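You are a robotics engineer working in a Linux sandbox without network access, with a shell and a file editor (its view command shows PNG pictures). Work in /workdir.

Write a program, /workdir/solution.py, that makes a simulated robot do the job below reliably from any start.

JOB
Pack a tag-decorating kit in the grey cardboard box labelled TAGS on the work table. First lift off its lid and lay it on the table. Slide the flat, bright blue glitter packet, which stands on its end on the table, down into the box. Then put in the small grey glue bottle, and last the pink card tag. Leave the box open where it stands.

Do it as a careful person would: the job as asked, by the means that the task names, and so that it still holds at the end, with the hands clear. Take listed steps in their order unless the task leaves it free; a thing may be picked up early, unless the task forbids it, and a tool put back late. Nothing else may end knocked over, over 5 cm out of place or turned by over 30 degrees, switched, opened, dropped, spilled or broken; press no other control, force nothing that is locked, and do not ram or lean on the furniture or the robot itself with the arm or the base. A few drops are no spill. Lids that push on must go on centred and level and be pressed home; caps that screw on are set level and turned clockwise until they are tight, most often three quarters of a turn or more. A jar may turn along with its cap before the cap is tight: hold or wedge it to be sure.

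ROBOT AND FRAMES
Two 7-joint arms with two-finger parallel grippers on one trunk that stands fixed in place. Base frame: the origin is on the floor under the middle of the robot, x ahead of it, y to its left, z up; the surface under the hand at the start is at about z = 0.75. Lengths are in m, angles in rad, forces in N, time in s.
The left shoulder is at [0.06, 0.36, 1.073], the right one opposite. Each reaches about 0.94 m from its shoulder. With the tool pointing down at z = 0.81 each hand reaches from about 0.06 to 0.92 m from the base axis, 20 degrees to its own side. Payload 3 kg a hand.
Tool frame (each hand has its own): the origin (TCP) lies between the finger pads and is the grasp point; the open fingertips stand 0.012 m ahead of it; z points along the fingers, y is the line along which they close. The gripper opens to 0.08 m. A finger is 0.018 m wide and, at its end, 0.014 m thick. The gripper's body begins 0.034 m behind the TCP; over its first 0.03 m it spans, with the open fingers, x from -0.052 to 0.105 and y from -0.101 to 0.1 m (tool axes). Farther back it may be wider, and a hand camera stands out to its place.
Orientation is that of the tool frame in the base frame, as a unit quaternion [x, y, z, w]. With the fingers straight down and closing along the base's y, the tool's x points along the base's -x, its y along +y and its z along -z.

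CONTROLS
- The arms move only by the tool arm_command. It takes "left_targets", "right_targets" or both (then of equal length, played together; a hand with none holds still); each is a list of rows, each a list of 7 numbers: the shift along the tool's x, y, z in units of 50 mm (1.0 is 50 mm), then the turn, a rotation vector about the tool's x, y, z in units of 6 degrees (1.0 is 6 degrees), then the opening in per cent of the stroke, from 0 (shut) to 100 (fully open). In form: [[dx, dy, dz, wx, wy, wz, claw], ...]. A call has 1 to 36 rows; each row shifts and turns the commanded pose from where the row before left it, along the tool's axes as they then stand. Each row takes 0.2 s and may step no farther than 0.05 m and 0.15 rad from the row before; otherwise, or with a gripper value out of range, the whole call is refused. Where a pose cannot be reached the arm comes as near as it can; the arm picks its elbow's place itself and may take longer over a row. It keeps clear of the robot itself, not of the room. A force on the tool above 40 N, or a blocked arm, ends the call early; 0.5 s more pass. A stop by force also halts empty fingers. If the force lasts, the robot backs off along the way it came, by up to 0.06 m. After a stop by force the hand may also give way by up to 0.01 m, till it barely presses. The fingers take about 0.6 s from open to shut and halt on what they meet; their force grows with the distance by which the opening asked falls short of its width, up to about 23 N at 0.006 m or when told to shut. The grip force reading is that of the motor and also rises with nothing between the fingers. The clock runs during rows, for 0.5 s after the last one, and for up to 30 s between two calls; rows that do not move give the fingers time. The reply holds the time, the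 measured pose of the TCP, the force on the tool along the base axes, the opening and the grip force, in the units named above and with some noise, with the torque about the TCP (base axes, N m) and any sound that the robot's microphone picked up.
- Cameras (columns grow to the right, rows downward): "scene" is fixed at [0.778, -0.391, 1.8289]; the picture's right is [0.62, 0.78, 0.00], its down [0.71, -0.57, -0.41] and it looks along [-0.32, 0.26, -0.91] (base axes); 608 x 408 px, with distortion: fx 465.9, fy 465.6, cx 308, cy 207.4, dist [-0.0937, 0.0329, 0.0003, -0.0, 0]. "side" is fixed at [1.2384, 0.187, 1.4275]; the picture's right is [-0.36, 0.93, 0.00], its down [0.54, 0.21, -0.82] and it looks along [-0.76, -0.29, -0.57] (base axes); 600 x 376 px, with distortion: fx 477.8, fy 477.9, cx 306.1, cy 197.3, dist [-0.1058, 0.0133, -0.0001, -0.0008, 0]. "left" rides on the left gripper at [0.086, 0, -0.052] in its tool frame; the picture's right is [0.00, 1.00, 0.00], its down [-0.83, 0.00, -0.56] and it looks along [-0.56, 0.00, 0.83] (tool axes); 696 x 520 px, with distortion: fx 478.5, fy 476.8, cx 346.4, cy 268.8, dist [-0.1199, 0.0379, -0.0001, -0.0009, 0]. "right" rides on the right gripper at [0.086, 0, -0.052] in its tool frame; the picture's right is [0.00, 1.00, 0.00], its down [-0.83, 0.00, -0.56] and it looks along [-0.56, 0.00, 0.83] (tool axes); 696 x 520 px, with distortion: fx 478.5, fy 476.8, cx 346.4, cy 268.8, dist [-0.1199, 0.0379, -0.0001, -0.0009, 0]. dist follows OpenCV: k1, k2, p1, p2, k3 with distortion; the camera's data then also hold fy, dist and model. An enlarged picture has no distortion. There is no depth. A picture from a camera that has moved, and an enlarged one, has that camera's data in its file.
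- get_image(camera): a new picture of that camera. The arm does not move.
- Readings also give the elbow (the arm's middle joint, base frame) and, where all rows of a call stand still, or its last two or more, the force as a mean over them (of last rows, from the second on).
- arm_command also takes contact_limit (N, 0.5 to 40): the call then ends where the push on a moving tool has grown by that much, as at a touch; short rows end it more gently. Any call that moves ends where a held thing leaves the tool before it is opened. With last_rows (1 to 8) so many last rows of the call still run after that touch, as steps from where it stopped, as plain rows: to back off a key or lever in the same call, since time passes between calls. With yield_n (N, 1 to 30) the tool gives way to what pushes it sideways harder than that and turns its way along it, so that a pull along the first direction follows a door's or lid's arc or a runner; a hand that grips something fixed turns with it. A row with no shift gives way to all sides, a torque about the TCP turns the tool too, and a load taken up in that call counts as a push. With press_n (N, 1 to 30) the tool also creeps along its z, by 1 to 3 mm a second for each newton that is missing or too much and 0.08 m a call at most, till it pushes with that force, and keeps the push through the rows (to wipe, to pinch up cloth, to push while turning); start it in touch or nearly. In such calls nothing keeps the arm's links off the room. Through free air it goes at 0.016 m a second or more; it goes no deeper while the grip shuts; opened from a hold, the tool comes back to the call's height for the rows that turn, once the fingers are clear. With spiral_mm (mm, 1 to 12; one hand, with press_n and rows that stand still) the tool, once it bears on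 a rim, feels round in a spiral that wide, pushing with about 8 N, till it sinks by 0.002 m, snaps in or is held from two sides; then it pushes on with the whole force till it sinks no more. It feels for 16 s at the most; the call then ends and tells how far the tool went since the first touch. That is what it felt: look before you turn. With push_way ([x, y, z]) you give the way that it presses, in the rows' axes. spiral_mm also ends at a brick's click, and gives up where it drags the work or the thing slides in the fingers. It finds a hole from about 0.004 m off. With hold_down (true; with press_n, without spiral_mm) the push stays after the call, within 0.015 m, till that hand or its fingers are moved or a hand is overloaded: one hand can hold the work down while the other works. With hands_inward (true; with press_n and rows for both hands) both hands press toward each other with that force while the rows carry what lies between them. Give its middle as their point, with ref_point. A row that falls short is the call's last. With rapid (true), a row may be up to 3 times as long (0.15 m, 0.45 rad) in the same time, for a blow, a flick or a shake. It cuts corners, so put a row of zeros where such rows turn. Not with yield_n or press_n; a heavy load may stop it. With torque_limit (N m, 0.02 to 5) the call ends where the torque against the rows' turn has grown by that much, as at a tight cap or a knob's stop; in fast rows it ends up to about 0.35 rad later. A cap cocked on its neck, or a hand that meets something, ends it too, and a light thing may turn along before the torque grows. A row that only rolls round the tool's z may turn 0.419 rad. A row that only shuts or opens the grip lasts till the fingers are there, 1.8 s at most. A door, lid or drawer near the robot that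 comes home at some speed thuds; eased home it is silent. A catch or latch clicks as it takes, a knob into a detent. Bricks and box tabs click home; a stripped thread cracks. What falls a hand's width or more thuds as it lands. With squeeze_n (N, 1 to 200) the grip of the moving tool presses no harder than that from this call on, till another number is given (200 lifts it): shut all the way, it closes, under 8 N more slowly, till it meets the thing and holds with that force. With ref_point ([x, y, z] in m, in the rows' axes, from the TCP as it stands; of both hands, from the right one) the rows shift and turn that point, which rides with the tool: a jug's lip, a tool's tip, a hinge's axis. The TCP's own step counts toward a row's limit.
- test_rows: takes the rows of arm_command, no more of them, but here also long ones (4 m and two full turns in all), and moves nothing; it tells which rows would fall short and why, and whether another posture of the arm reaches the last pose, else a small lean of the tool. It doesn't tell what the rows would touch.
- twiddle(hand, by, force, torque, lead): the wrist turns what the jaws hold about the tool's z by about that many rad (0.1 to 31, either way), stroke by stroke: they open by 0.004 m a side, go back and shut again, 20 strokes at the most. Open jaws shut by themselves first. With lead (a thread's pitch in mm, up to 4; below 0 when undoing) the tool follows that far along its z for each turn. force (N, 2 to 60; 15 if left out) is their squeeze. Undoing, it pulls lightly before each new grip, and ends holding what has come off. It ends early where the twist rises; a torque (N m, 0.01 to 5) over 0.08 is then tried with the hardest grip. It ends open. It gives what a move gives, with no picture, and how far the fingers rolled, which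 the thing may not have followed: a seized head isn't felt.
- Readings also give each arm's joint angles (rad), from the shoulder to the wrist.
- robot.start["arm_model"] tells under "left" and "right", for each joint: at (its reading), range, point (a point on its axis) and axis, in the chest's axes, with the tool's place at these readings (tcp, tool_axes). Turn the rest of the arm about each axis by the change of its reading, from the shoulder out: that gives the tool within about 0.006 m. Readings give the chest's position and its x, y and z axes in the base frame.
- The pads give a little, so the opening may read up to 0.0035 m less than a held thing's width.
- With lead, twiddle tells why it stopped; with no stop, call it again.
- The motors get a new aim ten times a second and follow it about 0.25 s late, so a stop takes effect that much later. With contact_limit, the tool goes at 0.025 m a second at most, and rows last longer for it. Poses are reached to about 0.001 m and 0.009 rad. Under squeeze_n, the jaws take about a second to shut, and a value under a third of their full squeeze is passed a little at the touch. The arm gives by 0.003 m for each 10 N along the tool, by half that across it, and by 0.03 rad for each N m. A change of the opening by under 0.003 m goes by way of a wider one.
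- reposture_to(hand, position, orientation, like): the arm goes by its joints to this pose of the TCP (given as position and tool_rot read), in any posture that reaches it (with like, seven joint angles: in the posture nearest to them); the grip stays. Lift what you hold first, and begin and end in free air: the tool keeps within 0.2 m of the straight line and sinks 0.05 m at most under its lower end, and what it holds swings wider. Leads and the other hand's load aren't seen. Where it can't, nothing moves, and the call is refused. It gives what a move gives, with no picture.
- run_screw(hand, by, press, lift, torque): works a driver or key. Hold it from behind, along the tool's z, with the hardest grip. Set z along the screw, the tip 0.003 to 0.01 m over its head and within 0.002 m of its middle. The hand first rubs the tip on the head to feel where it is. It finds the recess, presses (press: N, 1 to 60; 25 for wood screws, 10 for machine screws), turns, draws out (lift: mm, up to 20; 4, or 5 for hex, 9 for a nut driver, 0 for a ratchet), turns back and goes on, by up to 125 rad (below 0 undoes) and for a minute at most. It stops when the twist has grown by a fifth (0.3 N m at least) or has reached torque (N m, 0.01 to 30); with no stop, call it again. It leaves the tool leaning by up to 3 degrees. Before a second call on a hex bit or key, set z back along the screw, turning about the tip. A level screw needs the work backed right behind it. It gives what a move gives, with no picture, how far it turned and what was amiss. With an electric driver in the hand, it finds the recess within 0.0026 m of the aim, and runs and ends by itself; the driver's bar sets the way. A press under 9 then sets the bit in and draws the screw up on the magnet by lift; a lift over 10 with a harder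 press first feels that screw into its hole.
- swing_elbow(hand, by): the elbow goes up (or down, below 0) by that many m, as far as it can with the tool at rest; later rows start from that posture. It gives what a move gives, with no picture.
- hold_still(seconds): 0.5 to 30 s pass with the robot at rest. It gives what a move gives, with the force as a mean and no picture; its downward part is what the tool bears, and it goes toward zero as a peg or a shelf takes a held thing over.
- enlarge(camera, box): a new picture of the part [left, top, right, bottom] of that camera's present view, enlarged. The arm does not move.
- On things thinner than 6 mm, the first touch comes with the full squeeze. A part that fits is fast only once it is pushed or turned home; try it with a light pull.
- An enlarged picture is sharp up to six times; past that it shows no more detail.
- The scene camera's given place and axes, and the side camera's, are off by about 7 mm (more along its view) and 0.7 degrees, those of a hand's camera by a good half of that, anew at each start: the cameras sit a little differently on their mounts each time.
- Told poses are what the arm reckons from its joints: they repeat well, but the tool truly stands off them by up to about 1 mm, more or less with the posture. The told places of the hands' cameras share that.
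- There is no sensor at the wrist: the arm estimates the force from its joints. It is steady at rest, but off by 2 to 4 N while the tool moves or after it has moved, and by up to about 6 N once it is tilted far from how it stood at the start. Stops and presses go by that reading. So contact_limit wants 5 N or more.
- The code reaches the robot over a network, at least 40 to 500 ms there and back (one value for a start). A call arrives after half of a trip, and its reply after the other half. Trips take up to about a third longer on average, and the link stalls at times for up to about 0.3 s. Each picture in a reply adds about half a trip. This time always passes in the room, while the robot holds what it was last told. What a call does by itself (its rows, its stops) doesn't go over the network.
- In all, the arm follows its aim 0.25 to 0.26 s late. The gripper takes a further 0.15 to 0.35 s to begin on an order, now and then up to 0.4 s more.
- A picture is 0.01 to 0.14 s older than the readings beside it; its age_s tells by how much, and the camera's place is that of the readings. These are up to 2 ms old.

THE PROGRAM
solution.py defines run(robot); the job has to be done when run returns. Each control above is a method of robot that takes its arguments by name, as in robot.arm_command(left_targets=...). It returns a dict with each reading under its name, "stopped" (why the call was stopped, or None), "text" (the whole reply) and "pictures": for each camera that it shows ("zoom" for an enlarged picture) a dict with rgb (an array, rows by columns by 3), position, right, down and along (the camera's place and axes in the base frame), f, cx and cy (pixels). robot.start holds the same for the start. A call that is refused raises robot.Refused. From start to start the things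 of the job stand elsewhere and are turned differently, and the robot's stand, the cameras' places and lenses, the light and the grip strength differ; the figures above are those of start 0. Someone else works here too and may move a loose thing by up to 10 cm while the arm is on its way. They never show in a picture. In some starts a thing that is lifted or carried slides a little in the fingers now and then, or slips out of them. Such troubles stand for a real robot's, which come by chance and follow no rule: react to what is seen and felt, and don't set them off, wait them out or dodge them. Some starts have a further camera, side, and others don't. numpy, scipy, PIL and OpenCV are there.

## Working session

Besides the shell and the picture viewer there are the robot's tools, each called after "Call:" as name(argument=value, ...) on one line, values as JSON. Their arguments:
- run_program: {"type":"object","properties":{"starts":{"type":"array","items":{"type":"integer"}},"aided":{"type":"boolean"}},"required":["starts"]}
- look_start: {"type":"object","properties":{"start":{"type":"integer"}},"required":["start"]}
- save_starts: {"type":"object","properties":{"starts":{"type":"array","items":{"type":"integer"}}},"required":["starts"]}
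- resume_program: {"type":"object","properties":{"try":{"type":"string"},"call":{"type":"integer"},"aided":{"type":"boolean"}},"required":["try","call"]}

Start 0 reads:
time: 0.0
left_position: [0.623, 0.1851, 1.2064]
left_tool_rot: [0.001, 1.0, -0.001, 0.0]
left_ft_force: [0.0, 0.0, 0.0]
left_wrist_torque: [0.0, 0.0, 0.0]
left_opening: 0.0801
left_grasp_force: 0.2
left_joint angles: [0.206, 0.089, 0.099, 1.611, -0.007, 1.442, 0.305]
left_elbow: [0.1659, 0.3299, 1.3809]
right_position: [0.5464, -0.3212, 1.1205]
right_tool_rot: [0.0, 1.0, 0.0, 0.0]
right_ft_force: [0.0, 0.0, 0.0]
right_wrist_torque: [0.0, 0.0, 0.0]
right_opening: 0.0801
right_grasp_force: 0.1
right_joint angles: [-0.003, -0.215, 0.077, 2.18, 0.019, 1.175, 0.065]
right_elbow: [0.0729, -0.354, 1.3989]
chest position: [0.0001, -0.0001, 1.073]
chest axes: [[1.0, 0.0, 0.0], [0.0, 1.0, 0.0], [0.0, 0.0, 1.0]]
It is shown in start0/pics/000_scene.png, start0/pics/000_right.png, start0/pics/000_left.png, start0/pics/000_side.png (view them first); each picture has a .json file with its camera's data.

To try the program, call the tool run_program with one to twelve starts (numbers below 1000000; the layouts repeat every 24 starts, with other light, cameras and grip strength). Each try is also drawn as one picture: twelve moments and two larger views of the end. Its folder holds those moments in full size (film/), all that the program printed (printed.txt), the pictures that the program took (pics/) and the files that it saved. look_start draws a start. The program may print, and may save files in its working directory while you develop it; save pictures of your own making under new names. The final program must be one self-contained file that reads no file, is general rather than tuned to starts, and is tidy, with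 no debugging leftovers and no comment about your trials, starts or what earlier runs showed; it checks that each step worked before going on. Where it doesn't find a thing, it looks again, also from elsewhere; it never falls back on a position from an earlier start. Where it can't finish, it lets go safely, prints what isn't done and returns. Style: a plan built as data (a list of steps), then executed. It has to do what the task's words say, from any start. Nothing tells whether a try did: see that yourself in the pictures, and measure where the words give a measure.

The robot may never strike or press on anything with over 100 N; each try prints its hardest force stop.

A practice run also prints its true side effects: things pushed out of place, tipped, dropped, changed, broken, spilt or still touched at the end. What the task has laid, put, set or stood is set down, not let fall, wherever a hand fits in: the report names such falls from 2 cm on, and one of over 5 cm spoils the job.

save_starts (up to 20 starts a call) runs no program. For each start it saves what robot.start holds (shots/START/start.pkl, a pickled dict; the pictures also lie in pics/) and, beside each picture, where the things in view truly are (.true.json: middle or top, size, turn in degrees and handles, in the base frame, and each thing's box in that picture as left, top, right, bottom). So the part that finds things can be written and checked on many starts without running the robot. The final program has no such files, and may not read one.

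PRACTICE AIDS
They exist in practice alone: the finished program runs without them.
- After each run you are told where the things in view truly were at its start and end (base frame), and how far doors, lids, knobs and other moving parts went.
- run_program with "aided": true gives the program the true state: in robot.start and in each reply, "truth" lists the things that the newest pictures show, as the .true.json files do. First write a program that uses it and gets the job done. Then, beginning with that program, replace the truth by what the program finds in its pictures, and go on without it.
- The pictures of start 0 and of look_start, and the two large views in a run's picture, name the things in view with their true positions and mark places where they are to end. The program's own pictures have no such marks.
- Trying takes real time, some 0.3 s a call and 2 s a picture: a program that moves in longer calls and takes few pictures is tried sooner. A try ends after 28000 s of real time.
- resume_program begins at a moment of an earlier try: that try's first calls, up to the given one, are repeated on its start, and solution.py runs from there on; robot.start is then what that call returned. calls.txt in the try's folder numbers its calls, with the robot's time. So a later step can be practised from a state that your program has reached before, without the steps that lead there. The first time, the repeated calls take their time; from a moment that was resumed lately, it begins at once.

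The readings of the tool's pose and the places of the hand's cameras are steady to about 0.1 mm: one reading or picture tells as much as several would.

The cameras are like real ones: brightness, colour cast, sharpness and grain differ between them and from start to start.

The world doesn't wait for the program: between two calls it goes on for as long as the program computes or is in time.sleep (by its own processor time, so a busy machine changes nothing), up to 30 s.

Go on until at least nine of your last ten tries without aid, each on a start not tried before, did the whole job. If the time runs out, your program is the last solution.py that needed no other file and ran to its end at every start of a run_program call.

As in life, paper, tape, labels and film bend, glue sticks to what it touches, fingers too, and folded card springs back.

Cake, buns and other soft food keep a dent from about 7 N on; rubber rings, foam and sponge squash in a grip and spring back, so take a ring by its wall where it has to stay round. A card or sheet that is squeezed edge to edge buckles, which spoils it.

```bash
cd /workdir; ls -laR . | head -50; cat start0/pics/*.json; nproc; free -g; python3 -c "import sys,cv2,numpy,scipy;print(sys.version,cv2.__version__,numpy.__version__,scipy.__version__)"
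```

```text
.:
total 16
drwxr-xr-x  4 agent agent 4096 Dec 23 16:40 .
drwxr-xr-x 22 root  root  4096 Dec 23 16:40 ..
drwxr-xr-x  2 agent agent 4096 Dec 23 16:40 pics
drwxr-xr-x  3 agent agent 4096 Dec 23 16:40 start0

./pics:
total 8
drwxr-xr-x 2 agent agent 4096 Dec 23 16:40 .
drwxr-xr-x 4 agent agent 4096 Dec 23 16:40 ..

./start0:
total 12
drwxr-xr-x 3 agent agent 4096 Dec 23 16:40 .
drwxr-xr-x 4 agent agent 4096 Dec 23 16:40 ..
drwxr-xr-x 2 agent agent 4096 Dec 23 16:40 pics

./start0/pics:
total 1716
drwxr-xr-x 2 agent agent   4096 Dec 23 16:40 .
drwxr-xr-x 3 agent agent   4096 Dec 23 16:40 ..
-rw-r--r-- 1 agent agent    273 Jan  1  1970 000_left.json
-rw-r--r-- 1 agent agent 436181 Jan  1  1970 000_left.png
-rw-r--r-- 1 agent agent    277 Jan  1  1970 000_right.json
-rw-r--r-- 1 agent agent 505068 Jan  1  1970 000_right.png
-rw-r--r-- 1 agent agent    271 Jan  1  1970 000_scene.json
-rw-r--r-- 1 agent agent 407415 Jan  1  1970 000_scene.png
-rw-r--r-- 1 agent agent    276 Jan  1  1970 000_side.json
-rw-r--r-- 1 agent agent 373755 Jan  1  1970 000_side.png
{"position": [0.536, 0.1857, 1.2586], "right": [0.001, 1.0, -0.0021], "down": [0.828, 0.0003, 0.5609], "along": [0.5609, -0.0024, -0.8279], "f": 478.5, "cx": 346.4, "cy": 268.8, "fy": 476.8, "dist": [-0.1199, 0.0379, -0.0001, -0.0009, 0], "model": "radial", "age_s": 0.039}{"position": [0.4592, -0.3212, 1.1722], "right": [-0.0002, 1.0, 0.0003], "down": [0.8276, -0.0001, 0.5613], "along": [0.5613, 0.0004, -0.8276], "f": 478.5, "cx": 346.4, "cy": 268.8, "fy": 476.8, "dist": [-0.1199, 0.0379, -0.0001, -0.0009, 0], "model": "radial", "age_s": 0.022}{"position": [0.778, -0.391, 1.8289], "right": [0.6237, 0.7817, 0.0], "down": [0.7131, -0.569, -0.4094], "along": [-0.3201, 0.2554, -0.9123], "f": 465.9, "cx": 308.0, "cy":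 207.4, "fy": 465.6, "dist": [-0.0937, 0.0329, 0.0003, -0.0, 0], "model": "radial", "age_s": 0.024}{"position": [1.2384, 0.187, 1.4275], "right": [-0.3567, 0.9342, 0.0], "down": [0.5372, 0.2051, -0.8182], "along": [-0.7643, -0.2919, -0.575], "f": 477.8, "cx": 306.1, "cy": 197.3, "fy": 477.9, "dist": [-0.1058, 0.0133, -0.0001, -0.0008, 0], "model": "radial", "age_s": 0.045}2
               total        used        free      shared  buff/cache   available
Mem:               3           0           3           0           0           3
Swap:              0           0           0
3.13.15 (main, Aug  5 2026, 12:25:43) [GCC 15.3.0] 4.12.0 2.3.5 1.16.1
```

View /workdir/start0/pics/000_scene.png

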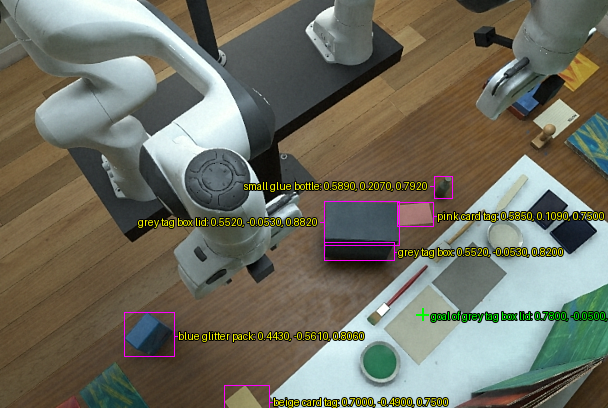

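View /workdir/start0/pics/000_right.png

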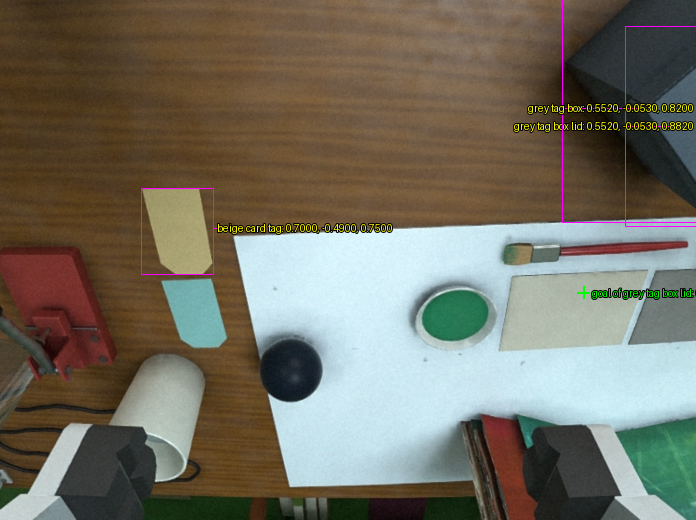

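View /workdir/start0/pics/000_left.png

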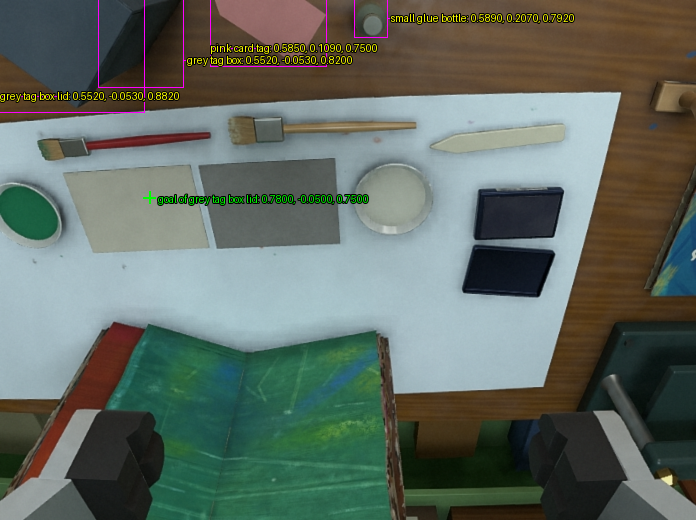

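View /workdir/start0/pics/000_side.png

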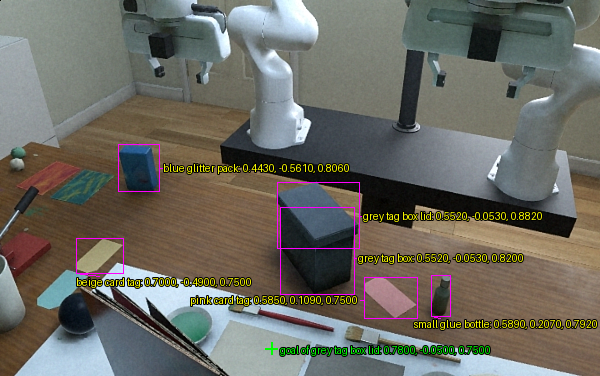

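Call:
save_starts(starts=[0,1,2,3,4,5,6,7,8,9,10,11,12,13,14,15,16,17,18,19])

```text
shots/0: start.pkl, pics/000_scene.true.json, pics/000_right.true.json, pics/000_left.true.json, pics/000_side.true.json
shots/1: start.pkl, pics/000_scene.true.json, pics/000_right.true.json, pics/000_left.true.json, pics/000_side.true.json
shots/2: start.pkl, pics/000_scene.true.json, pics/000_right.true.json, pics/000_left.true.json, pics/000_side.true.json
shots/3: start.pkl, pics/000_scene.true.json, pics/000_right.true.json, pics/000_left.true.json, pics/000_side.true.json
shots/4: start.pkl, pics/000_scene.true.json, pics/000_right.true.json, pics/000_left.true.json, pics/000_side.true.json
shots/5: start.pkl, pics/000_scene.true.json, pics/000_right.true.json, pics/000_left.true.json, pics/000_side.true.json
shots/6: start.pkl, pics/000_scene.true.json, pics/000_right.true.json, pics/000_left.true.json, pics/000_side.true.json
shots/7: start.pkl, pics/000_scene.true.json, pics/000_right.true.json, pics/000_left.true.json, pics/000_side.true.json
shots/8: start.pkl, pics/000_scene.true.json, pics/000_right.true.json, pics/000_left.true.json, pics/000_side.true.json
shots/9: start.pkl, pics/000_scene.true.json, pics/000_right.true.json, pics/000_left.true.json, pics/000_side.true.json
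shots/10: start.pkl, pics/000_scene.true.json, pics/000_right.true.json, pics/000_left.true.json, pics/000_side.true.json
shots/11: start.pkl, pics/000_scene.true.json, pics/000_right.true.json, pics/000_left.true.json, pics/000_side.true.json
shots/12: start.pkl, pics/000_scene.true.json, pics/000_right.true.json, pics/000_left.true.json, pics/000_side.true.json
shots/13: start.pkl, pics/000_scene.true.json, pics/000_right.true.json, pics/000_left.true.json, pics/000_side.true.json
shots/14: start.pkl, pics/000_scene.true.json, pics/000_right.true.json, pics/000_left.true.json, pics/000_side.true.json
shots/15: start.pkl, pics/000_scene.true.json, pics/000_right.true.json, pics/000_left.true.json, pics/000_side.true.json
shots/16: start.pkl, pics/000_scene.true.json, pics/000_right.true.json, pics/000_left.true.json, pics/000_side.true.json
shots/17: start.pkl, pics/000_scene.true.json, pics/000_right.true.json, pics/000_left.true.json, pics/000_side.true.json
shots/18: start.pkl, pics/000_scene.true.json, pics/000_right.true.json, pics/000_left.true.json, pics/000_side.true.json
shots/19: start.pkl, pics/000_scene.true.json, pics/000_right.true.json, pics/000_left.true.json, pics/000_side.true.json
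```

Call:
save_starts(starts=[20,21,22,23])

```text
shots/20: start.pkl, pics/000_scene.true.json, pics/000_right.true.json, pics/000_left.true.json, pics/000_side.true.json
shots/21: start.pkl, pics/000_scene.true.json, pics/000_right.true.json, pics/000_left.true.json, pics/000_side.true.json
shots/22: start.pkl, pics/000_scene.true.json, pics/000_right.true.json, pics/000_left.true.json, pics/000_side.true.json
shots/23: start.pkl, pics/000_scene.true.json, pics/000_right.true.json, pics/000_left.true.json, pics/000_side.true.json
```

```bash
cd /workdir; ls shots/0 shots/0/pics; cat shots/0/pics/000_scene.true.json; echo; cat shots/0/pics/000_side.true.json; echo; python3 -c "
import pickle
s=pickle.load(open('shots/0/start.pkl','rb'))
for k,v in s.items():
    if k=='pictures':
        for c,p in v.items(): print(c,{a:(b if a!='rgb' else b.shape) for a,b in p.items()})
    else: print(k,repr(v))
"
```

```text
shots/0:
pics
start.pkl

shots/0/pics:
000_left.json
000_left.png
000_left.true.json
000_right.json
000_right.png
000_right.true.json
000_scene.json
000_scene.png
000_scene.true.json
000_side.json
000_side.png
000_side.true.json
{"time_s": 0.0, "things": [{"name": "grey tag box lid", "centre": [0.552, -0.053, 0.882], "size": [0.16, 0.091, 0.022], "yaw": -132.0, "tilt": 0, "foot_top_z": [0.871, 0.893], "box": [324, 201, 399, 245]}, {"name": "work table", "top": [0.78, -0.05, 0.75], "size": [1.96, 0.8], "yaw": -90.0}, {"name": "blue glitter pack", "centre": [0.443, -0.561, 0.806], "size": [0.071, 0.04, 0.111], "yaw": 105.0, "tilt": 0, "foot_top_z": [0.75, 0.861], "box": [124, 312, 174, 356]}, {"name": "small glue bottle", "centre": [0.589, 0.207, 0.792], "size": [0.028, 0.028, 0.085], "yaw": 44.0, "tilt": 0, "foot_top_z": [0.75, 0.835], "box": [434, 176, 452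, 198]}, {"name": "pink card tag", "centre": [0.585, 0.109, 0.75], "size": [0.056, 0.1, 0.001], "yaw": 146.0, "tilt": 0, "foot_top_z": [0.75, 0.751], "box": [397, 202, 433, 226]}, {"name": "grey tag box", "centre": [0.552, -0.053, 0.82], "size": [0.151, 0.082, 0.14], "yaw": -132.0, "tilt": 0, "foot_top_z": [0.75, 0.89], "box": [324, 242, 394, 260]}, {"name": "beige card tag", "centre": [0.7, -0.49, 0.75], "size": [0.056, 0.1, 0.001], "yaw": -90.0, "tilt": 0, "foot_top_z": [0.75, 0.751], "box": [224, 385, 269, 423]}]}
{"time_s": 0.0, "things": [{"name": "grey tag box lid", "centre": [0.552, -0.053, 0.882], "size": [0.16, 0.091, 0.022], "yaw": -132.0, "tilt": 0, "foot_top_z": [0.871, 0.893], "box": [277, 182, 359, 248]}, {"name": "work table", "top": [0.78, -0.05, 0.75], "size": [1.96, 0.8], "yaw": -90.0}, {"name": "blue glitter pack", "centre": [0.443, -0.561, 0.806], "size": [0.071, 0.04, 0.111], "yaw": 105.0, "tilt": 0, "foot_top_z": [0.75, 0.861], "box": [118, 144, 159, 191]}, {"name": "small glue bottle", "centre": [0.589, 0.207, 0.792], "size": [0.028, 0.028, 0.085], "yaw": 44.0, "tilt": 0, "foot_top_z": [0.75, 0.835], "box": [431, 275, 450, 316]}, {"name": "pink card tag", "centre": [0.585, 0.109, 0.75], "size": [0.056, 0.1, 0.001], "yaw": 146.0, "tilt": 0, "foot_top_z": [0.75, 0.751], "box": [364, 277, 417, 318]}, {"name": "grey tag box", "centre": [0.552, -0.053, 0.82], "size": [0.151, 0.082, 0.14], "yaw": -132.0, "tilt": 0, "foot_top_z": [0.75, 0.89], "box": [280, 207, 354, 294]}, {"name": "beige card tag", "centre": [0.7, -0.49, 0.75], "size": [0.056, 0.1, 0.001], "yaw": -90.0, "tilt": 0, "foot_top_z": [0.75, 0.751], "box": [76, 238, 123, 273]}]}
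stopped None
text 'time: 0.0\nleft_position: [0.623, 0.1851, 1.2064]\nleft_tool_rot: [0.001, 1.0, -0.001, 0.0]\nleft_ft_force: [0.0, 0.0, 0.0]\nleft_wrist_torque: [0.0, 0.0, 0.0]\nleft_opening: 0.0801\nleft_grasp_force: 0.2\nleft_joint angles: [0.206, 0.089, 0.099, 1.611, -0.007, 1.442, 0.305]\nleft_elbow: [0.1659, 0.3299, 1.3809]\nright_position: [0.5464, -0.3212, 1.1205]\nright_tool_rot: [0.0, 1.0, 0.0, 0.0]\nright_ft_force: [0.0, 0.0, 0.0]\nright_wrist_torque: [0.0, 0.0, 0.0]\nright_opening: 0.0801\nright_grasp_force: 0.1\nright_joint angles: [-0.003, -0.215, 0.077, 2.18, 0.019, 1.175, 0.065]\nright_elbow: [0.0729, -0.354, 1.3989]\nchest position: [0.0001, -0.0001, 1.073]\nchest axes: [[1.0, 0.0, 0.0], [0.0, 1.0, 0.0], [0.0, 0.0, 1.0]]'
time 0.0
left_position [0.623, 0.1851, 1.2064]
left_tool_rot [0.001, 1.0, -0.001, 0.0]
left_ft_force [0.0, 0.0, 0.0]
left_wrist_torque [0.0, 0.0, 0.0]
left_opening 0.0801
left_grasp_force 0.2
left_joint angles [0.206, 0.089, 0.099, 1.611, -0.007, 1.442, 0.305]
left_elbow [0.1659, 0.3299, 1.3809]
right_position [0.5464, -0.3212, 1.1205]
right_tool_rot [0.0, 1.0, 0.0, 0.0]
right_ft_force [0.0, 0.0, 0.0]
right_wrist_torque [0.0, 0.0, 0.0]
right_opening 0.0801
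right_grasp_force 0.1
right_joint angles [-0.003, -0.215, 0.077, 2.18, 0.019, 1.175, 0.065]
right_elbow [0.0729, -0.354, 1.3989]
chest position [0.0001, -0.0001, 1.073]
chest axes [[1.0, 0.0, 0.0], [0.0, 1.0, 0.0], [0.0, 0.0, 1.0]]
scene {'position': array([ 0.778 , -0.391 ,  1.8289]), 'right': array([0.6237, 0.7817, 0.    ]), 'down': array([ 0.7131, -0.569 , -0.4094]), 'along': array([-0.3201,  0.2554, -0.9123]), 'f': 465.9, 'cx': 308.0, 'cy': 207.4, 'fy': 465.6, 'dist': array([-0.0937,  0.0329,  0.0003, -0.    ,  0.    ]), 'model': 'radial', 'age_s': 0.024, 'rgb': (408, 608, 3)}
right {'position': array([ 0.4592, -0.3212,  1.1722]), 'right': array([-2.e-04,  1.e+00,  3.e-04]), 'down': array([ 8.276e-01, -1.000e-04,  5.613e-01]), 'along': array([ 5.613e-01,  4.000e-04, -8.276e-01]), 'f': 478.5, 'cx': 346.4, 'cy': 268.8, 'fy': 476.8, 'dist': array([-1.199e-01,  3.790e-02, -1.000e-04, -9.000e-04,  0.000e+00]), 'model': 'radial', 'age_s': 0.022, 'rgb': (520, 696, 3)}
left {'position': array([0.536 , 0.1857, 1.2586]), 'right': array([ 0.001 ,  1.    , -0.0021]), 'down': array([8.280e-01, 3.000e-04, 5.609e-01]), 'along': array([ 0.5609, -0.0024, -0.8279]), 'f': 478.5, 'cx': 346.4, 'cy': 268.8, 'fy': 476.8, 'dist': array([-1.199e-01,  3.790e-02, -1.000e-04, -9.000e-04,  0.000e+00]), 'model': 'radial', 'age_s': 0.039, 'rgb': (520, 696, 3)}
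side {'position': array([1.2384, 0.187 , 1.4275]), 'right': array([-0.3567,  0.9342,  0.    ]), 'down': array([ 0.5372,  0.2051, -0.8182]), 'along': array([-0.7643, -0.2919, -0.575 ]), 'f': 477.8, 'cx': 306.1, 'cy': 197.3, 'fy': 477.9, 'dist': array([-1.058e-01,  1.330e-02, -1.000e-04, -8.000e-04,  0.000e+00]), 'model': 'radial', 'age_s': 0.045, 'rgb': (376, 600, 3)}
arm_model {'left': {'at': [0.2056, 0.08849, 0.10036, 1.61094, -0.00768, 1.44199, 0.30543], 'range': [[-2.86234, 2.86234], [-1.72788, 1.72788], [-2.86234, 2.86234], [0.10472, 3.03687], [-2.86234, 2.86234], [-0.57596, 3.12414], [-3.64774, 2.07694]], 'point': [[0.06, 0.36, 0.0], [0.06, 0.36, 0.0], [0.0873, 0.3543, 0.3148], [0.1657, 0.3295, 0.3075], [0.539, 0.2121, 0.3403], [0.539, 0.2121, 0.3403], [0.623, 0.1854, 0.2333]], 'axis': [[0.0, 0.0, -1.0], [0.2041, 0.9789, 0.0], [-0.0864, 0.018, -0.9961], [0.3007, 0.9537, -0.0088], [-0.9455, 0.2994, 0.1277], [0.3017, 0.9534, -0.0013], [-0.0003, 0.0014, 1.0]], 'slides': [False, False, False, False, False, False, False], 'tcp': [0.623, 0.1852, 0.1333], 'tool_axes': [[-1.0, 0.001, -0.0003], [0.001, 1.0, -0.0014], [0.0003, -0.0014, -1.0]]}, 'right': {'at': [-0.00332, -0.21415, 0.07714, 2.18044, 0.01868, 1.17391, 0.0651], 'range': [[-2.86234, 2.86234], [-1.72788, 1.72788], [-2.86234, 2.86234], [0.10472, 3.03687], [-2.86234, 2.86234], [-0.57596, 3.12414], [-3.64774, 2.07694]], 'point': [[0.06, -0.36, 0.0], [0.06, -0.36, 0.0], [-0.0071, -0.3598, 0.3088], [0.0733, -0.3537, 0.3263], [0.4584, -0.327, 0.2542], [0.4584, -0.327, 0.2542], [0.5463, -0.3212, 0.1473]], 'axis': [[0.0, 0.0, 1.0], [0.0033, 1.0, 0.0], [-0.2124, 0.0007, 0.9772], [-0.072, 0.9973, -0.0164], [0.9206, 0.0602, -0.3858], [-0.0649, 0.9979, 0.0008], [0.0007, 0.0008, -1.0]], 'slides': [False, False, False, False, False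, False, False], 'tcp': [0.5464, -0.3212, 0.0473], 'tool_axes': [[-1.0, 0.0001, -0.0007], [0.0001, 1.0, 0.0008], [0.0007, 0.0008, -1.0]]}}
```

```bash
cd /workdir; cat > tab.py <<'E'
import json,glob,pickle,sys
for i in range(24):
    T={}
    for f in glob.glob(f'shots/{i}/pics/*.true.json'):
        for t in json.load(open(f))['things']: T[t['name']]=t
    s=pickle.load(open(f'shots/{i}/start.pkl','rb'))
    print('==',i,list(s['pictures']),s['left_position'],s['right_position'],s['chest position'],s['pictures']['scene']['position'],s['pictures']['scene']['rgb'].shape)
    for n in sorted(T):
        t=T[n]; print('   ',n.ljust(20),t.get('centre',t.get('top')),t['size'],t['yaw'],t.get('foot_top_z'))
E
python3 tab.py
```

```text
== 0 ['scene', 'right', 'left', 'side'] [0.623, 0.1851, 1.2064] [0.5464, -0.3212, 1.1205] [0.0001, -0.0001, 1.073] [ 0.778  -0.391   1.8289] (408, 608, 3)
    beige card tag       [0.7, -0.49, 0.75] [0.056, 0.1, 0.001] -90.0 [0.75, 0.751]
    blue glitter pack    [0.443, -0.561, 0.806] [0.071, 0.04, 0.111] 105.0 [0.75, 0.861]
    grey tag box         [0.552, -0.053, 0.82] [0.151, 0.082, 0.14] -132.0 [0.75, 0.89]
    grey tag box lid     [0.552, -0.053, 0.882] [0.16, 0.091, 0.022] -132.0 [0.871, 0.893]
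    pink card tag        [0.585, 0.109, 0.75] [0.056, 0.1, 0.001] 146.0 [0.75, 0.751]
    small glue bottle    [0.589, 0.207, 0.792] [0.028, 0.028, 0.085] 44.0 [0.75, 0.835]
    work table           [0.78, -0.05, 0.75] [1.96, 0.8] -90.0 None
== 1 ['scene', 'right', 'left', 'side'] [0.5584, 0.13, 1.2093] [0.4722, -0.2188, 1.1951] [0.0001, -0.0001, 1.073] [0.7807 0.128  1.7953] (408, 608, 3)
    blue glitter pack    [0.471, -0.244, 0.806] [0.071, 0.04, 0.111] -162.0 [0.75, 0.861]
    grey tag box         [0.579, -0.214, 0.82] [0.151, 0.082, 0.14] 94.0 [0.75, 0.89]
    grey tag box lid     [0.579, -0.214, 0.882] [0.16, 0.091, 0.022] 94.0 [0.871, 0.893]
    pink card tag        [0.626, 0.309, 0.75] [0.056, 0.1, 0.001] -32.0 [0.75, 0.751]
    small glue bottle    [0.61, 0.142, 0.792] [0.028, 0.028, 0.085] -10.0 [0.75, 0.835]
    work table           [0.83, -0.05, 0.75] [1.96, 0.8] -90.0 None
== 2 ['scene', 'right', 'left', 'side'] [0.5424, 0.1735, 1.2095] [0.6269, -0.3049, 1.179] [0.0001, 0.0, 1.0732] [0.5548 0.0536 1.7671] (408, 608, 3)
    blue glitter pack    [0.571, -0.33, 0.806] [0.071, 0.04, 0.111] -86.0 [0.75, 0.861]
    grey tag box         [0.635, 0.015, 0.82] [0.151, 0.082, 0.14] -96.0 [0.75, 0.89]
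    grey tag box lid     [0.635, 0.015, 0.882] [0.16, 0.091, 0.022] -96.0 [0.871, 0.893]
    pink card tag        [0.491, 0.068, 0.75] [0.056, 0.1, 0.001] -52.0 [0.75, 0.751]
    small glue bottle    [0.441, -0.199, 0.792] [0.028, 0.028, 0.085] -150.0 [0.75, 0.835]
    work table           [0.83, -0.1, 0.75] [1.96, 0.8] -90.0 None
== 3 ['scene', 'right', 'left', 'side'] [0.5748, 0.1389, 1.1839] [0.5197, -0.3491, 1.1387] [-0.0002, -0.0001, 1.0729] [ 0.5547 -0.1934  1.819 ] (408, 608, 3)
    blue glitter pack    [0.604, -0.345, 0.806] [0.071, 0.04, 0.111] -166.0 [0.75, 0.861]
    grey tag box         [0.509, -0.17, 0.82] [0.151, 0.082, 0.14] -39.0 [0.75, 0.89]
    grey tag box lid     [0.509, -0.17, 0.882] [0.16, 0.091, 0.022] -39.0 [0.871, 0.893]
    pink card tag        [0.47, 0.144, 0.75] [0.056, 0.1, 0.001] -84.0 [0.75, 0.751]
    small glue bottle    [0.472, -0.026, 0.792] [0.028, 0.028, 0.085] 91.0 [0.75, 0.835]
    work table           [0.83, -0.05, 0.75] [1.96, 0.8] -90.0 None
== 4 ['scene', 'right', 'left', 'side'] [0.5089, 0.1414, 1.1726] [0.443, -0.2682, 1.175] [0.0002, -0.0, 1.0731] [0.6944 0.1722 1.7109] (408, 608, 3)
    blue glitter pack    [0.45, -0.265, 0.806] [0.071, 0.04, 0.111] 91.0 [0.75, 0.861]
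    grey tag box         [0.57, -0.245, 0.82] [0.151, 0.082, 0.14] -133.0 [0.75, 0.89]
    grey tag box lid     [0.57, -0.245, 0.882] [0.16, 0.091, 0.022] -133.0 [0.871, 0.893]
    pink card tag        [0.625, 0.166, 0.75] [0.056, 0.1, 0.001] -28.0 [0.75, 0.751]
    small glue bottle    [0.516, -0.055, 0.792] [0.028, 0.028, 0.085] -157.0 [0.75, 0.835]
    work table           [0.83, -0.05, 0.75] [1.96, 0.8] -90.0 None
== 5 ['scene', 'right', 'left', 'side'] [0.545, 0.1819, 1.1472] [0.5705, -0.2529, 1.167] [-0.0001, -0.0001, 1.073] [ 0.2302 -0.0103  1.7606] (408, 608, 3)
    blue glitter pack    [0.633, -0.278, 0.806] [0.071, 0.04, 0.111] -122.0 [0.75, 0.861]
    grey tag box         [0.493, -0.083, 0.82] [0.151, 0.082, 0.14] -160.0 [0.75, 0.89]
    grey tag box lid     [0.493, -0.083, 0.882] [0.16, 0.091, 0.022] -160.0 [0.871, 0.893]
    pink card tag        [0.463, 0.251, 0.75] [0.056, 0.1, 0.001] 9.0 [0.75, 0.751]
    small glue bottle    [0.654, 0.082, 0.792] [0.028, 0.028, 0.085] 65.0 [0.75, 0.835]
    wooden paste brush   [0.75, 0.16, 0.758] [0.2, 0.03, 0.01] -88.0 [0.753, 0.763]
    work table           [0.83, -0.05, 0.75] [1.96, 0.8] -90.0 None
== 6 ['scene', 'right', 'left', 'side'] [0.5281, 0.1252, 1.1175] [0.5282, -0.3562, 1.1272] [-0.0001, 0.0001, 1.073] [ 0.4159 -0.1711  1.7739] (408, 608, 3)
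    blue glitter pack    [0.467, -0.246, 0.806] [0.071, 0.04, 0.111] 46.0 [0.75, 0.861]
    grey tag box         [0.501, -0.105, 0.82] [0.151, 0.082, 0.14] -105.0 [0.75, 0.89]
    grey tag box lid     [0.501, -0.105, 0.882] [0.16, 0.091, 0.022] -105.0 [0.871, 0.893]
    pink card tag        [0.563, 0.022, 0.75] [0.056, 0.1, 0.001] 105.0 [0.75, 0.751]
    small glue bottle    [0.519, 0.216, 0.792] [0.028, 0.028, 0.085] 29.0 [0.75, 0.835]
    wooden paste brush   [0.75, 0.11, 0.758] [0.2, 0.03, 0.01] -88.0 [0.753, 0.763]
    work table           [0.83, -0.1, 0.75] [1.96, 0.8] -90.0 None
== 7 ['scene', 'right', 'left', 'side'] [0.5579, 0.2297, 1.1022] [0.4439, -0.2607, 1.1874] [-0.0001, -0.0, 1.073] [ 0.2731 -0.0356  1.7773] (408, 608, 3)
    blue glitter pack    [0.71, -0.402, 0.806] [0.071, 0.04, 0.111] -9.0 [0.75, 0.861]
    bone folder          [0.81, 0.351, 0.756] [0.149, 0.022, 0.006] -82.0 [0.753, 0.759]
    grey tag box         [0.577, -0.128, 0.82] [0.151, 0.082, 0.14] 59.0 [0.75, 0.89]
    grey tag box lid     [0.577, -0.128, 0.882] [0.16, 0.091, 0.022] 59.0 [0.871, 0.893]
    pink card tag        [0.622, 0.258, 0.75] [0.056, 0.1, 0.001] -142.0 [0.75, 0.751]
    small glue bottle    [0.589, 0.126, 0.792] [0.028, 0.028, 0.085] -148.0 [0.75, 0.835]
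    wooden paste brush   [0.8, 0.16, 0.758] [0.2, 0.03, 0.01] -88.0 [0.753, 0.763]
    work table           [0.88, -0.05, 0.75] [1.96, 0.8] -90.0 None
== 8 ['scene', 'right', 'left', 'side'] [0.6643, 0.173, 1.1314] [0.4532, -0.279, 1.1382] [-0.0001, -0.0, 1.0731] [ 0.2867 -0.2685  1.8345] (408, 608, 3)
    blue glitter pack    [0.506, -0.596, 0.806] [0.071, 0.04, 0.111] 102.0 [0.75, 0.861]
    bone folder          [0.81, 0.351, 0.756] [0.149, 0.022, 0.006] -82.0 [0.753, 0.759]
    grey cover board     [0.895, 0.1, 0.754] [0.154, 0.111, 0.002] -87.0 [0.753, 0.755]
    grey tag box         [0.671, 0.011, 0.82] [0.151, 0.082, 0.14] 106.0 [0.75, 0.89]
    grey tag box lid     [0.671, 0.011, 0.882] [0.16, 0.091, 0.022] 106.0 [0.871, 0.893]
    paste dish           [0.88, 0.24, 0.762] [0.09, 0.088, 0.017] -90.0 [0.753, 0.77]
    pink card tag        [0.6, 0.227, 0.75] [0.056, 0.1, 0.001] 130.0 [0.75, 0.751]
    small glue bottle    [0.515, 0.046, 0.792] [0.028, 0.028, 0.085] -5.0 [0.75, 0.835]
    wooden paste brush   [0.8, 0.16, 0.758] [0.2, 0.03, 0.01] -88.0 [0.753, 0.763]
    work table           [0.88, -0.05, 0.75] [1.96, 0.8] -90.0 None
== 9 ['scene', 'right', 'left', 'side'] [0.5404, 0.1296, 1.1572] [0.5169, -0.3752, 1.1051] [-0.0001, -0.0001, 1.0729] [ 0.1652 -0.0382  1.8522] (408, 608, 3)
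    beige card tag       [0.7, -0.49, 0.75] [0.056, 0.1, 0.001] -90.0 [0.75, 0.751]
    blue glitter pack    [0.471, -0.415, 0.806] [0.071, 0.04, 0.111] -13.0 [0.75, 0.861]
    grey tag box         [0.477, -0.242, 0.82] [0.151, 0.082, 0.14] 155.0 [0.75, 0.89]
    grey tag box lid     [0.477, -0.242, 0.882] [0.16, 0.091, 0.022] 155.0 [0.871, 0.893]
    pink card tag        [0.413, 0.076, 0.75] [0.056, 0.1, 0.001] 115.0 [0.75, 0.751]Traceback (most recent call last):
  File "/workdir/tab.py", line 9, in <module>
    t=T[n]; print('   ',n.ljust(20),t.get('centre',t.get('top')),t['size'],t['yaw'],t.get('foot_top_z'))
                                                                 ~^^^^^^^^
KeyError: 'size'
```

```bash
cd /workdir; cat > mont.py <<'E'
import pickle,cv2,numpy as np
for cam in ['scene','side']:
  for k in range(4):
    ims=[]
    for i in range(k*6,k*6+6):
        s=pickle.load(open(f'shots/{i}/start.pkl','rb'))
        im=s['pictures'][cam]['rgb'][:,:,::-1].copy() if cam in s['pictures'] else np.zeros((376,600,3),np.uint8)
        c=np.zeros((420,620,3),np.uint8); h,w=im.shape[:2]; c[:min(h,420),:min(w,620)]=im[:420,:620]
        cv2.putText(c,str(i),(5,25),0,0.8,(0,255,255),2); ims.append(c)
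    cv2.imwrite(f'pics/m_{cam}_{k}.png',np.vstack([np.hstack(ims[:3]),np.hstack(ims[3:])]))
E
python3 mont.py
```

```text
(no output)
```

```bash
cd /workdir; cat > tab.py <<'E'
import json,glob,pickle,sys
for i in range(9,24):
    T={}
    for f in glob.glob(f'shots/{i}/pics/*.true.json'):
        for t in json.load(open(f))['things']: T[t['name']]=t
    s=pickle.load(open(f'shots/{i}/start.pkl','rb'))
    print('==',i,len(s['pictures']),s['pictures']['scene']['position'])
    for n in sorted(T):
        t=T[n]
        if 'size' not in t: print('    ??',t); continue
        if 'lid' in n: continue
        print('   ',n,t.get('centre',t.get('top')),t['yaw'], t['size'] if not any(w in n for w in ('blue','box','pink','glue','table')) else '')
E
python3 tab.py
```

```text
== 9 4 [ 0.1652 -0.0382  1.8522]
    beige card tag [0.7, -0.49, 0.75] -90.0 [0.056, 0.1, 0.001]
    blue glitter pack [0.471, -0.415, 0.806] -13.0 
    grey tag box [0.477, -0.242, 0.82] 155.0 
    pink card tag [0.413, 0.076, 0.75] 115.0 
    ?? {'name': 'punch lever', 'centre': [0.736, -0.65, 0.844], 'handles': [[0.7, -0.65, 0.858]], 'moves': 'turns', 'axis': [0.0, -1.0, 0.0], 'pivot': [0.84, -0.65, 0.81], 'now': -0.0, 'shut_open': [0.0, 13.0]}
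    small glue bottle [0.375, 0.258, 0.792] 25.0 
    wooden paste brush [0.7, 0.16, 0.758] -88.0 [0.2, 0.03, 0.01]
    work table [0.78, -0.05, 0.75] -90.0 
== 10 4 [ 0.7504 -0.1813  1.7711]
    blue glitter pack [0.594, -0.376, 0.806] 179.0 
    grey tag box [0.478, -0.109, 0.82] -126.0 
    pink card tag [0.458, 0.14, 0.75] -29.0 
    small glue bottle [0.596, 0.107, 0.792] -103.0 
    work table [0.78, -0.05, 0.75] -90.0 
== 11 4 [ 0.312  -0.1813  1.7916]
    blue glitter pack [0.639, -0.291, 0.806] 7.0 
    bone folder [0.76, 0.301, 0.756] -82.0 [0.149, 0.022, 0.006]
    grey cover board [0.845, 0.05, 0.754] -87.0 [0.154, 0.111, 0.002]
    grey tag box [0.501, -0.313, 0.82] 42.0 
    paste dish [0.83, 0.19, 0.762] -90.0 [0.09, 0.088, 0.017]
    pink card tag [0.609, 0.109, 0.75] 33.0 
    small glue bottle [0.516, 0.227, 0.792] -74.0 
    wooden paste brush [0.75, 0.11, 0.758] -88.0 [0.2, 0.03, 0.01]
    work table [0.83, -0.1, 0.75] -90.0 
== 12 4 [ 0.7637 -0.1097  1.7916]
    blue glitter pack [0.553, -0.368, 0.806] -94.0 
    grey tag box [0.578, -0.222, 0.82] 33.0 
    pink card tag [0.514, -0.084, 0.75] 171.0 
    small glue bottle [0.457, 0.115, 0.792] -100.0 
    work table [0.83, -0.1, 0.75] -90.0 
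== 13 4 [ 0.436  -0.072   1.7698]
    blue glitter pack [0.496, -0.487, 0.806] 21.0 
    grey tag box [0.685, -0.374, 0.82] 112.0 
    pink card tag [0.722, 0.155, 0.75] 0.0 
    small glue bottle [0.688, -0.054, 0.792] 149.0 
    work table [0.88, -0.05, 0.75] -90.0 
== 14 4 [0.8088 0.0459 1.7174]
    blue glitter pack [0.505, -0.185, 0.806] 139.0 
    grey tag box [0.545, -0.052, 0.82] 166.0 
    pink card tag [0.477, 0.159, 0.75] 115.0 
    small glue bottle [0.571, 0.271, 0.792] -43.0 
    wooden paste brush [0.75, 0.16, 0.758] -88.0 [0.2, 0.03, 0.01]
    work table [0.83, -0.05, 0.75] -90.0 
== 15 4 [ 0.567  -0.0238  2.2512]
    blue glitter pack [0.414, -0.459, 0.806] -159.0 
    grey cover board [0.795, 0.05, 0.754] -87.0 [0.154, 0.111, 0.002]
    grey tag box [0.535, -0.339, 0.82] 97.0 
    pink card tag [0.42, 0.249, 0.75] -180.0 
    red flat brush [0.714, -0.11, 0.758] -86.0 [0.2, 0.024, 0.01]
    small glue bottle [0.521, -0.036, 0.792] 110.0 
    wooden paste brush [0.7, 0.11, 0.758] -88.0 [0.2, 0.03, 0.01]
    work table [0.78, -0.1, 0.75] -90.0 
== 16 4 [0.8289 0.0343 1.8114]
    blue glitter pack [0.476, -0.373, 0.806] 90.0 
    bone folder [0.76, 0.401, 0.756] -82.0 [0.149, 0.022, 0.006]
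    grey cover board [0.845, 0.15, 0.754] -87.0 [0.154, 0.111, 0.002]
    grey tag box [0.533, -0.196, 0.82] 47.0 
    paste dish [0.83, 0.29, 0.762] -90.0 [0.09, 0.088, 0.017]
    pink card tag [0.659, 0.347, 0.75] -17.0 
    red flat brush [0.764, -0.01, 0.758] -86.0 [0.2, 0.024, 0.01]
    small glue bottle [0.652, 0.157, 0.792] 147.0 
    wooden paste brush [0.75, 0.21, 0.758] -88.0 [0.2, 0.03, 0.01]
    work table [0.83, 0.0, 0.75] -90.0 
== 17 4 [0.9175 0.044  1.8197]
    blue glitter pack [0.498, -0.348, 0.806] -112.0 
    grey tag box [0.631, -0.333, 0.82] -82.0 
    pink card tag [0.548, 0.43, 0.75] 171.0 
    small glue bottle [0.494, 0.113, 0.792] -149.0 
    wooden paste brush [0.75, 0.16, 0.758] -88.0 [0.2, 0.03, 0.01]
    work table [0.83, -0.05, 0.75] -90.0 
== 18 4 [ 0.5403 -0.1285  1.8582]
    blue glitter pack [0.661, -0.569, 0.806] 119.0 
    grey cover board [0.845, 0.1, 0.754] -87.0 [0.154, 0.111, 0.002]
    grey tag box [0.568, -0.274, 0.82] -79.0 
    paste dish [0.83, 0.24, 0.762] -90.0 [0.09, 0.088, 0.017]
    pink card tag [0.475, -0.011, 0.75] 90.0 
    small glue bottle [0.605, 0.112, 0.792] 61.0 
    wooden paste brush [0.75, 0.16, 0.758] -88.0 [0.2, 0.03, 0.01]
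    work table [0.83, -0.05, 0.75] -90.0 
== 19 4 [0.4895 0.2409 1.85  ]
    blue glitter pack [0.493, -0.217, 0.806] -63.0 
    cream cover board [0.802, -0.013, 0.754] -87.0 [0.154, 0.111, 0.002]
    green paint dish [0.8, -0.15, 0.762] -90.0 [0.09, 0.088, 0.017]
    grey tag box [0.44, 0.025, 0.82] -37.0 
    pink card tag [0.437, 0.435, 0.75] -72.0 
    red flat brush [0.714, -0.01, 0.758] -86.0 [0.2, 0.024, 0.01]
    small glue bottle [0.384, 0.298, 0.792] -96.0 
    work table [0.78, 0.0, 0.75] -90.0 
== 20 4 [ 0.7018 -0.5147  1.8359]
    blue glitter pack [0.607, -0.584, 0.806] 65.0 
    grey tag box [0.446, -0.186, 0.82] -86.0 
    pink card tag [0.409, 0.111, 0.75] -31.0 
    ?? {'name': 'punch lever', 'centre': [0.736, -0.65, 0.844], 'handles': [[0.7, -0.65, 0.858]], 'moves': 'turns', 'axis': [0.0, -1.0, 0.0], 'pivot': [0.84, -0.65, 0.81], 'now': -0.0, 'shut_open': [0.0, 13.0]}
    red flat brush [0.714, -0.06, 0.758] -86.0 [0.2, 0.024, 0.01]
    small glue bottle [0.559, -0.176, 0.792] 107.0 
    wooden paste brush [0.7, 0.16, 0.758] -88.0 [0.2, 0.03, 0.01]
    work table [0.78, -0.05, 0.75] -90.0 
== 21 4 [ 0.537  -0.373   1.7718]
    blue glitter pack [0.583, -0.413, 0.806] 171.0 
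    grey tag box [0.559, -0.146, 0.82] 122.0 
    paste dish [0.83, 0.19, 0.762] -90.0 [0.09, 0.088, 0.017]
    pink card tag [0.578, 0.212, 0.75] 92.0 
    small glue bottle [0.566, 0.099, 0.792] -130.0 
    wooden paste brush [0.75, 0.11, 0.758] -88.0 [0.2, 0.03, 0.01]
    work table [0.83, -0.1, 0.75] -90.0 
== 22 4 [0.5339 0.1713 1.9527]
    blue glitter pack [0.495, -0.51, 0.806] 160.0 
    grey tag box [0.615, -0.231, 0.82] 51.0 
    pink card tag [0.614, 0.425, 0.75] -80.0 
    small glue bottle [0.668, -0.074, 0.792] 35.0 
    wooden paste brush [0.8, 0.16, 0.758] -88.0 [0.2, 0.03, 0.01]
    work table [0.88, -0.05, 0.75] -90.0 
== 23 4 [ 0.5058 -0.4608  1.8964]
    blue glitter pack [0.478, -0.638, 0.806] 165.0 
    grey tag box [0.486, -0.136, 0.82] -68.0 
    pink card tag [0.447, 0.047, 0.75] -93.0 
    red flat brush [0.764, -0.11, 0.758] -86.0 [0.2, 0.024, 0.01]
    small glue bottle [0.649, -0.2, 0.792] 154.0 
    wooden paste brush [0.75, 0.11, 0.758] -88.0 [0.2, 0.03, 0.01]
    work table [0.83, -0.1, 0.75] -90.0 
```

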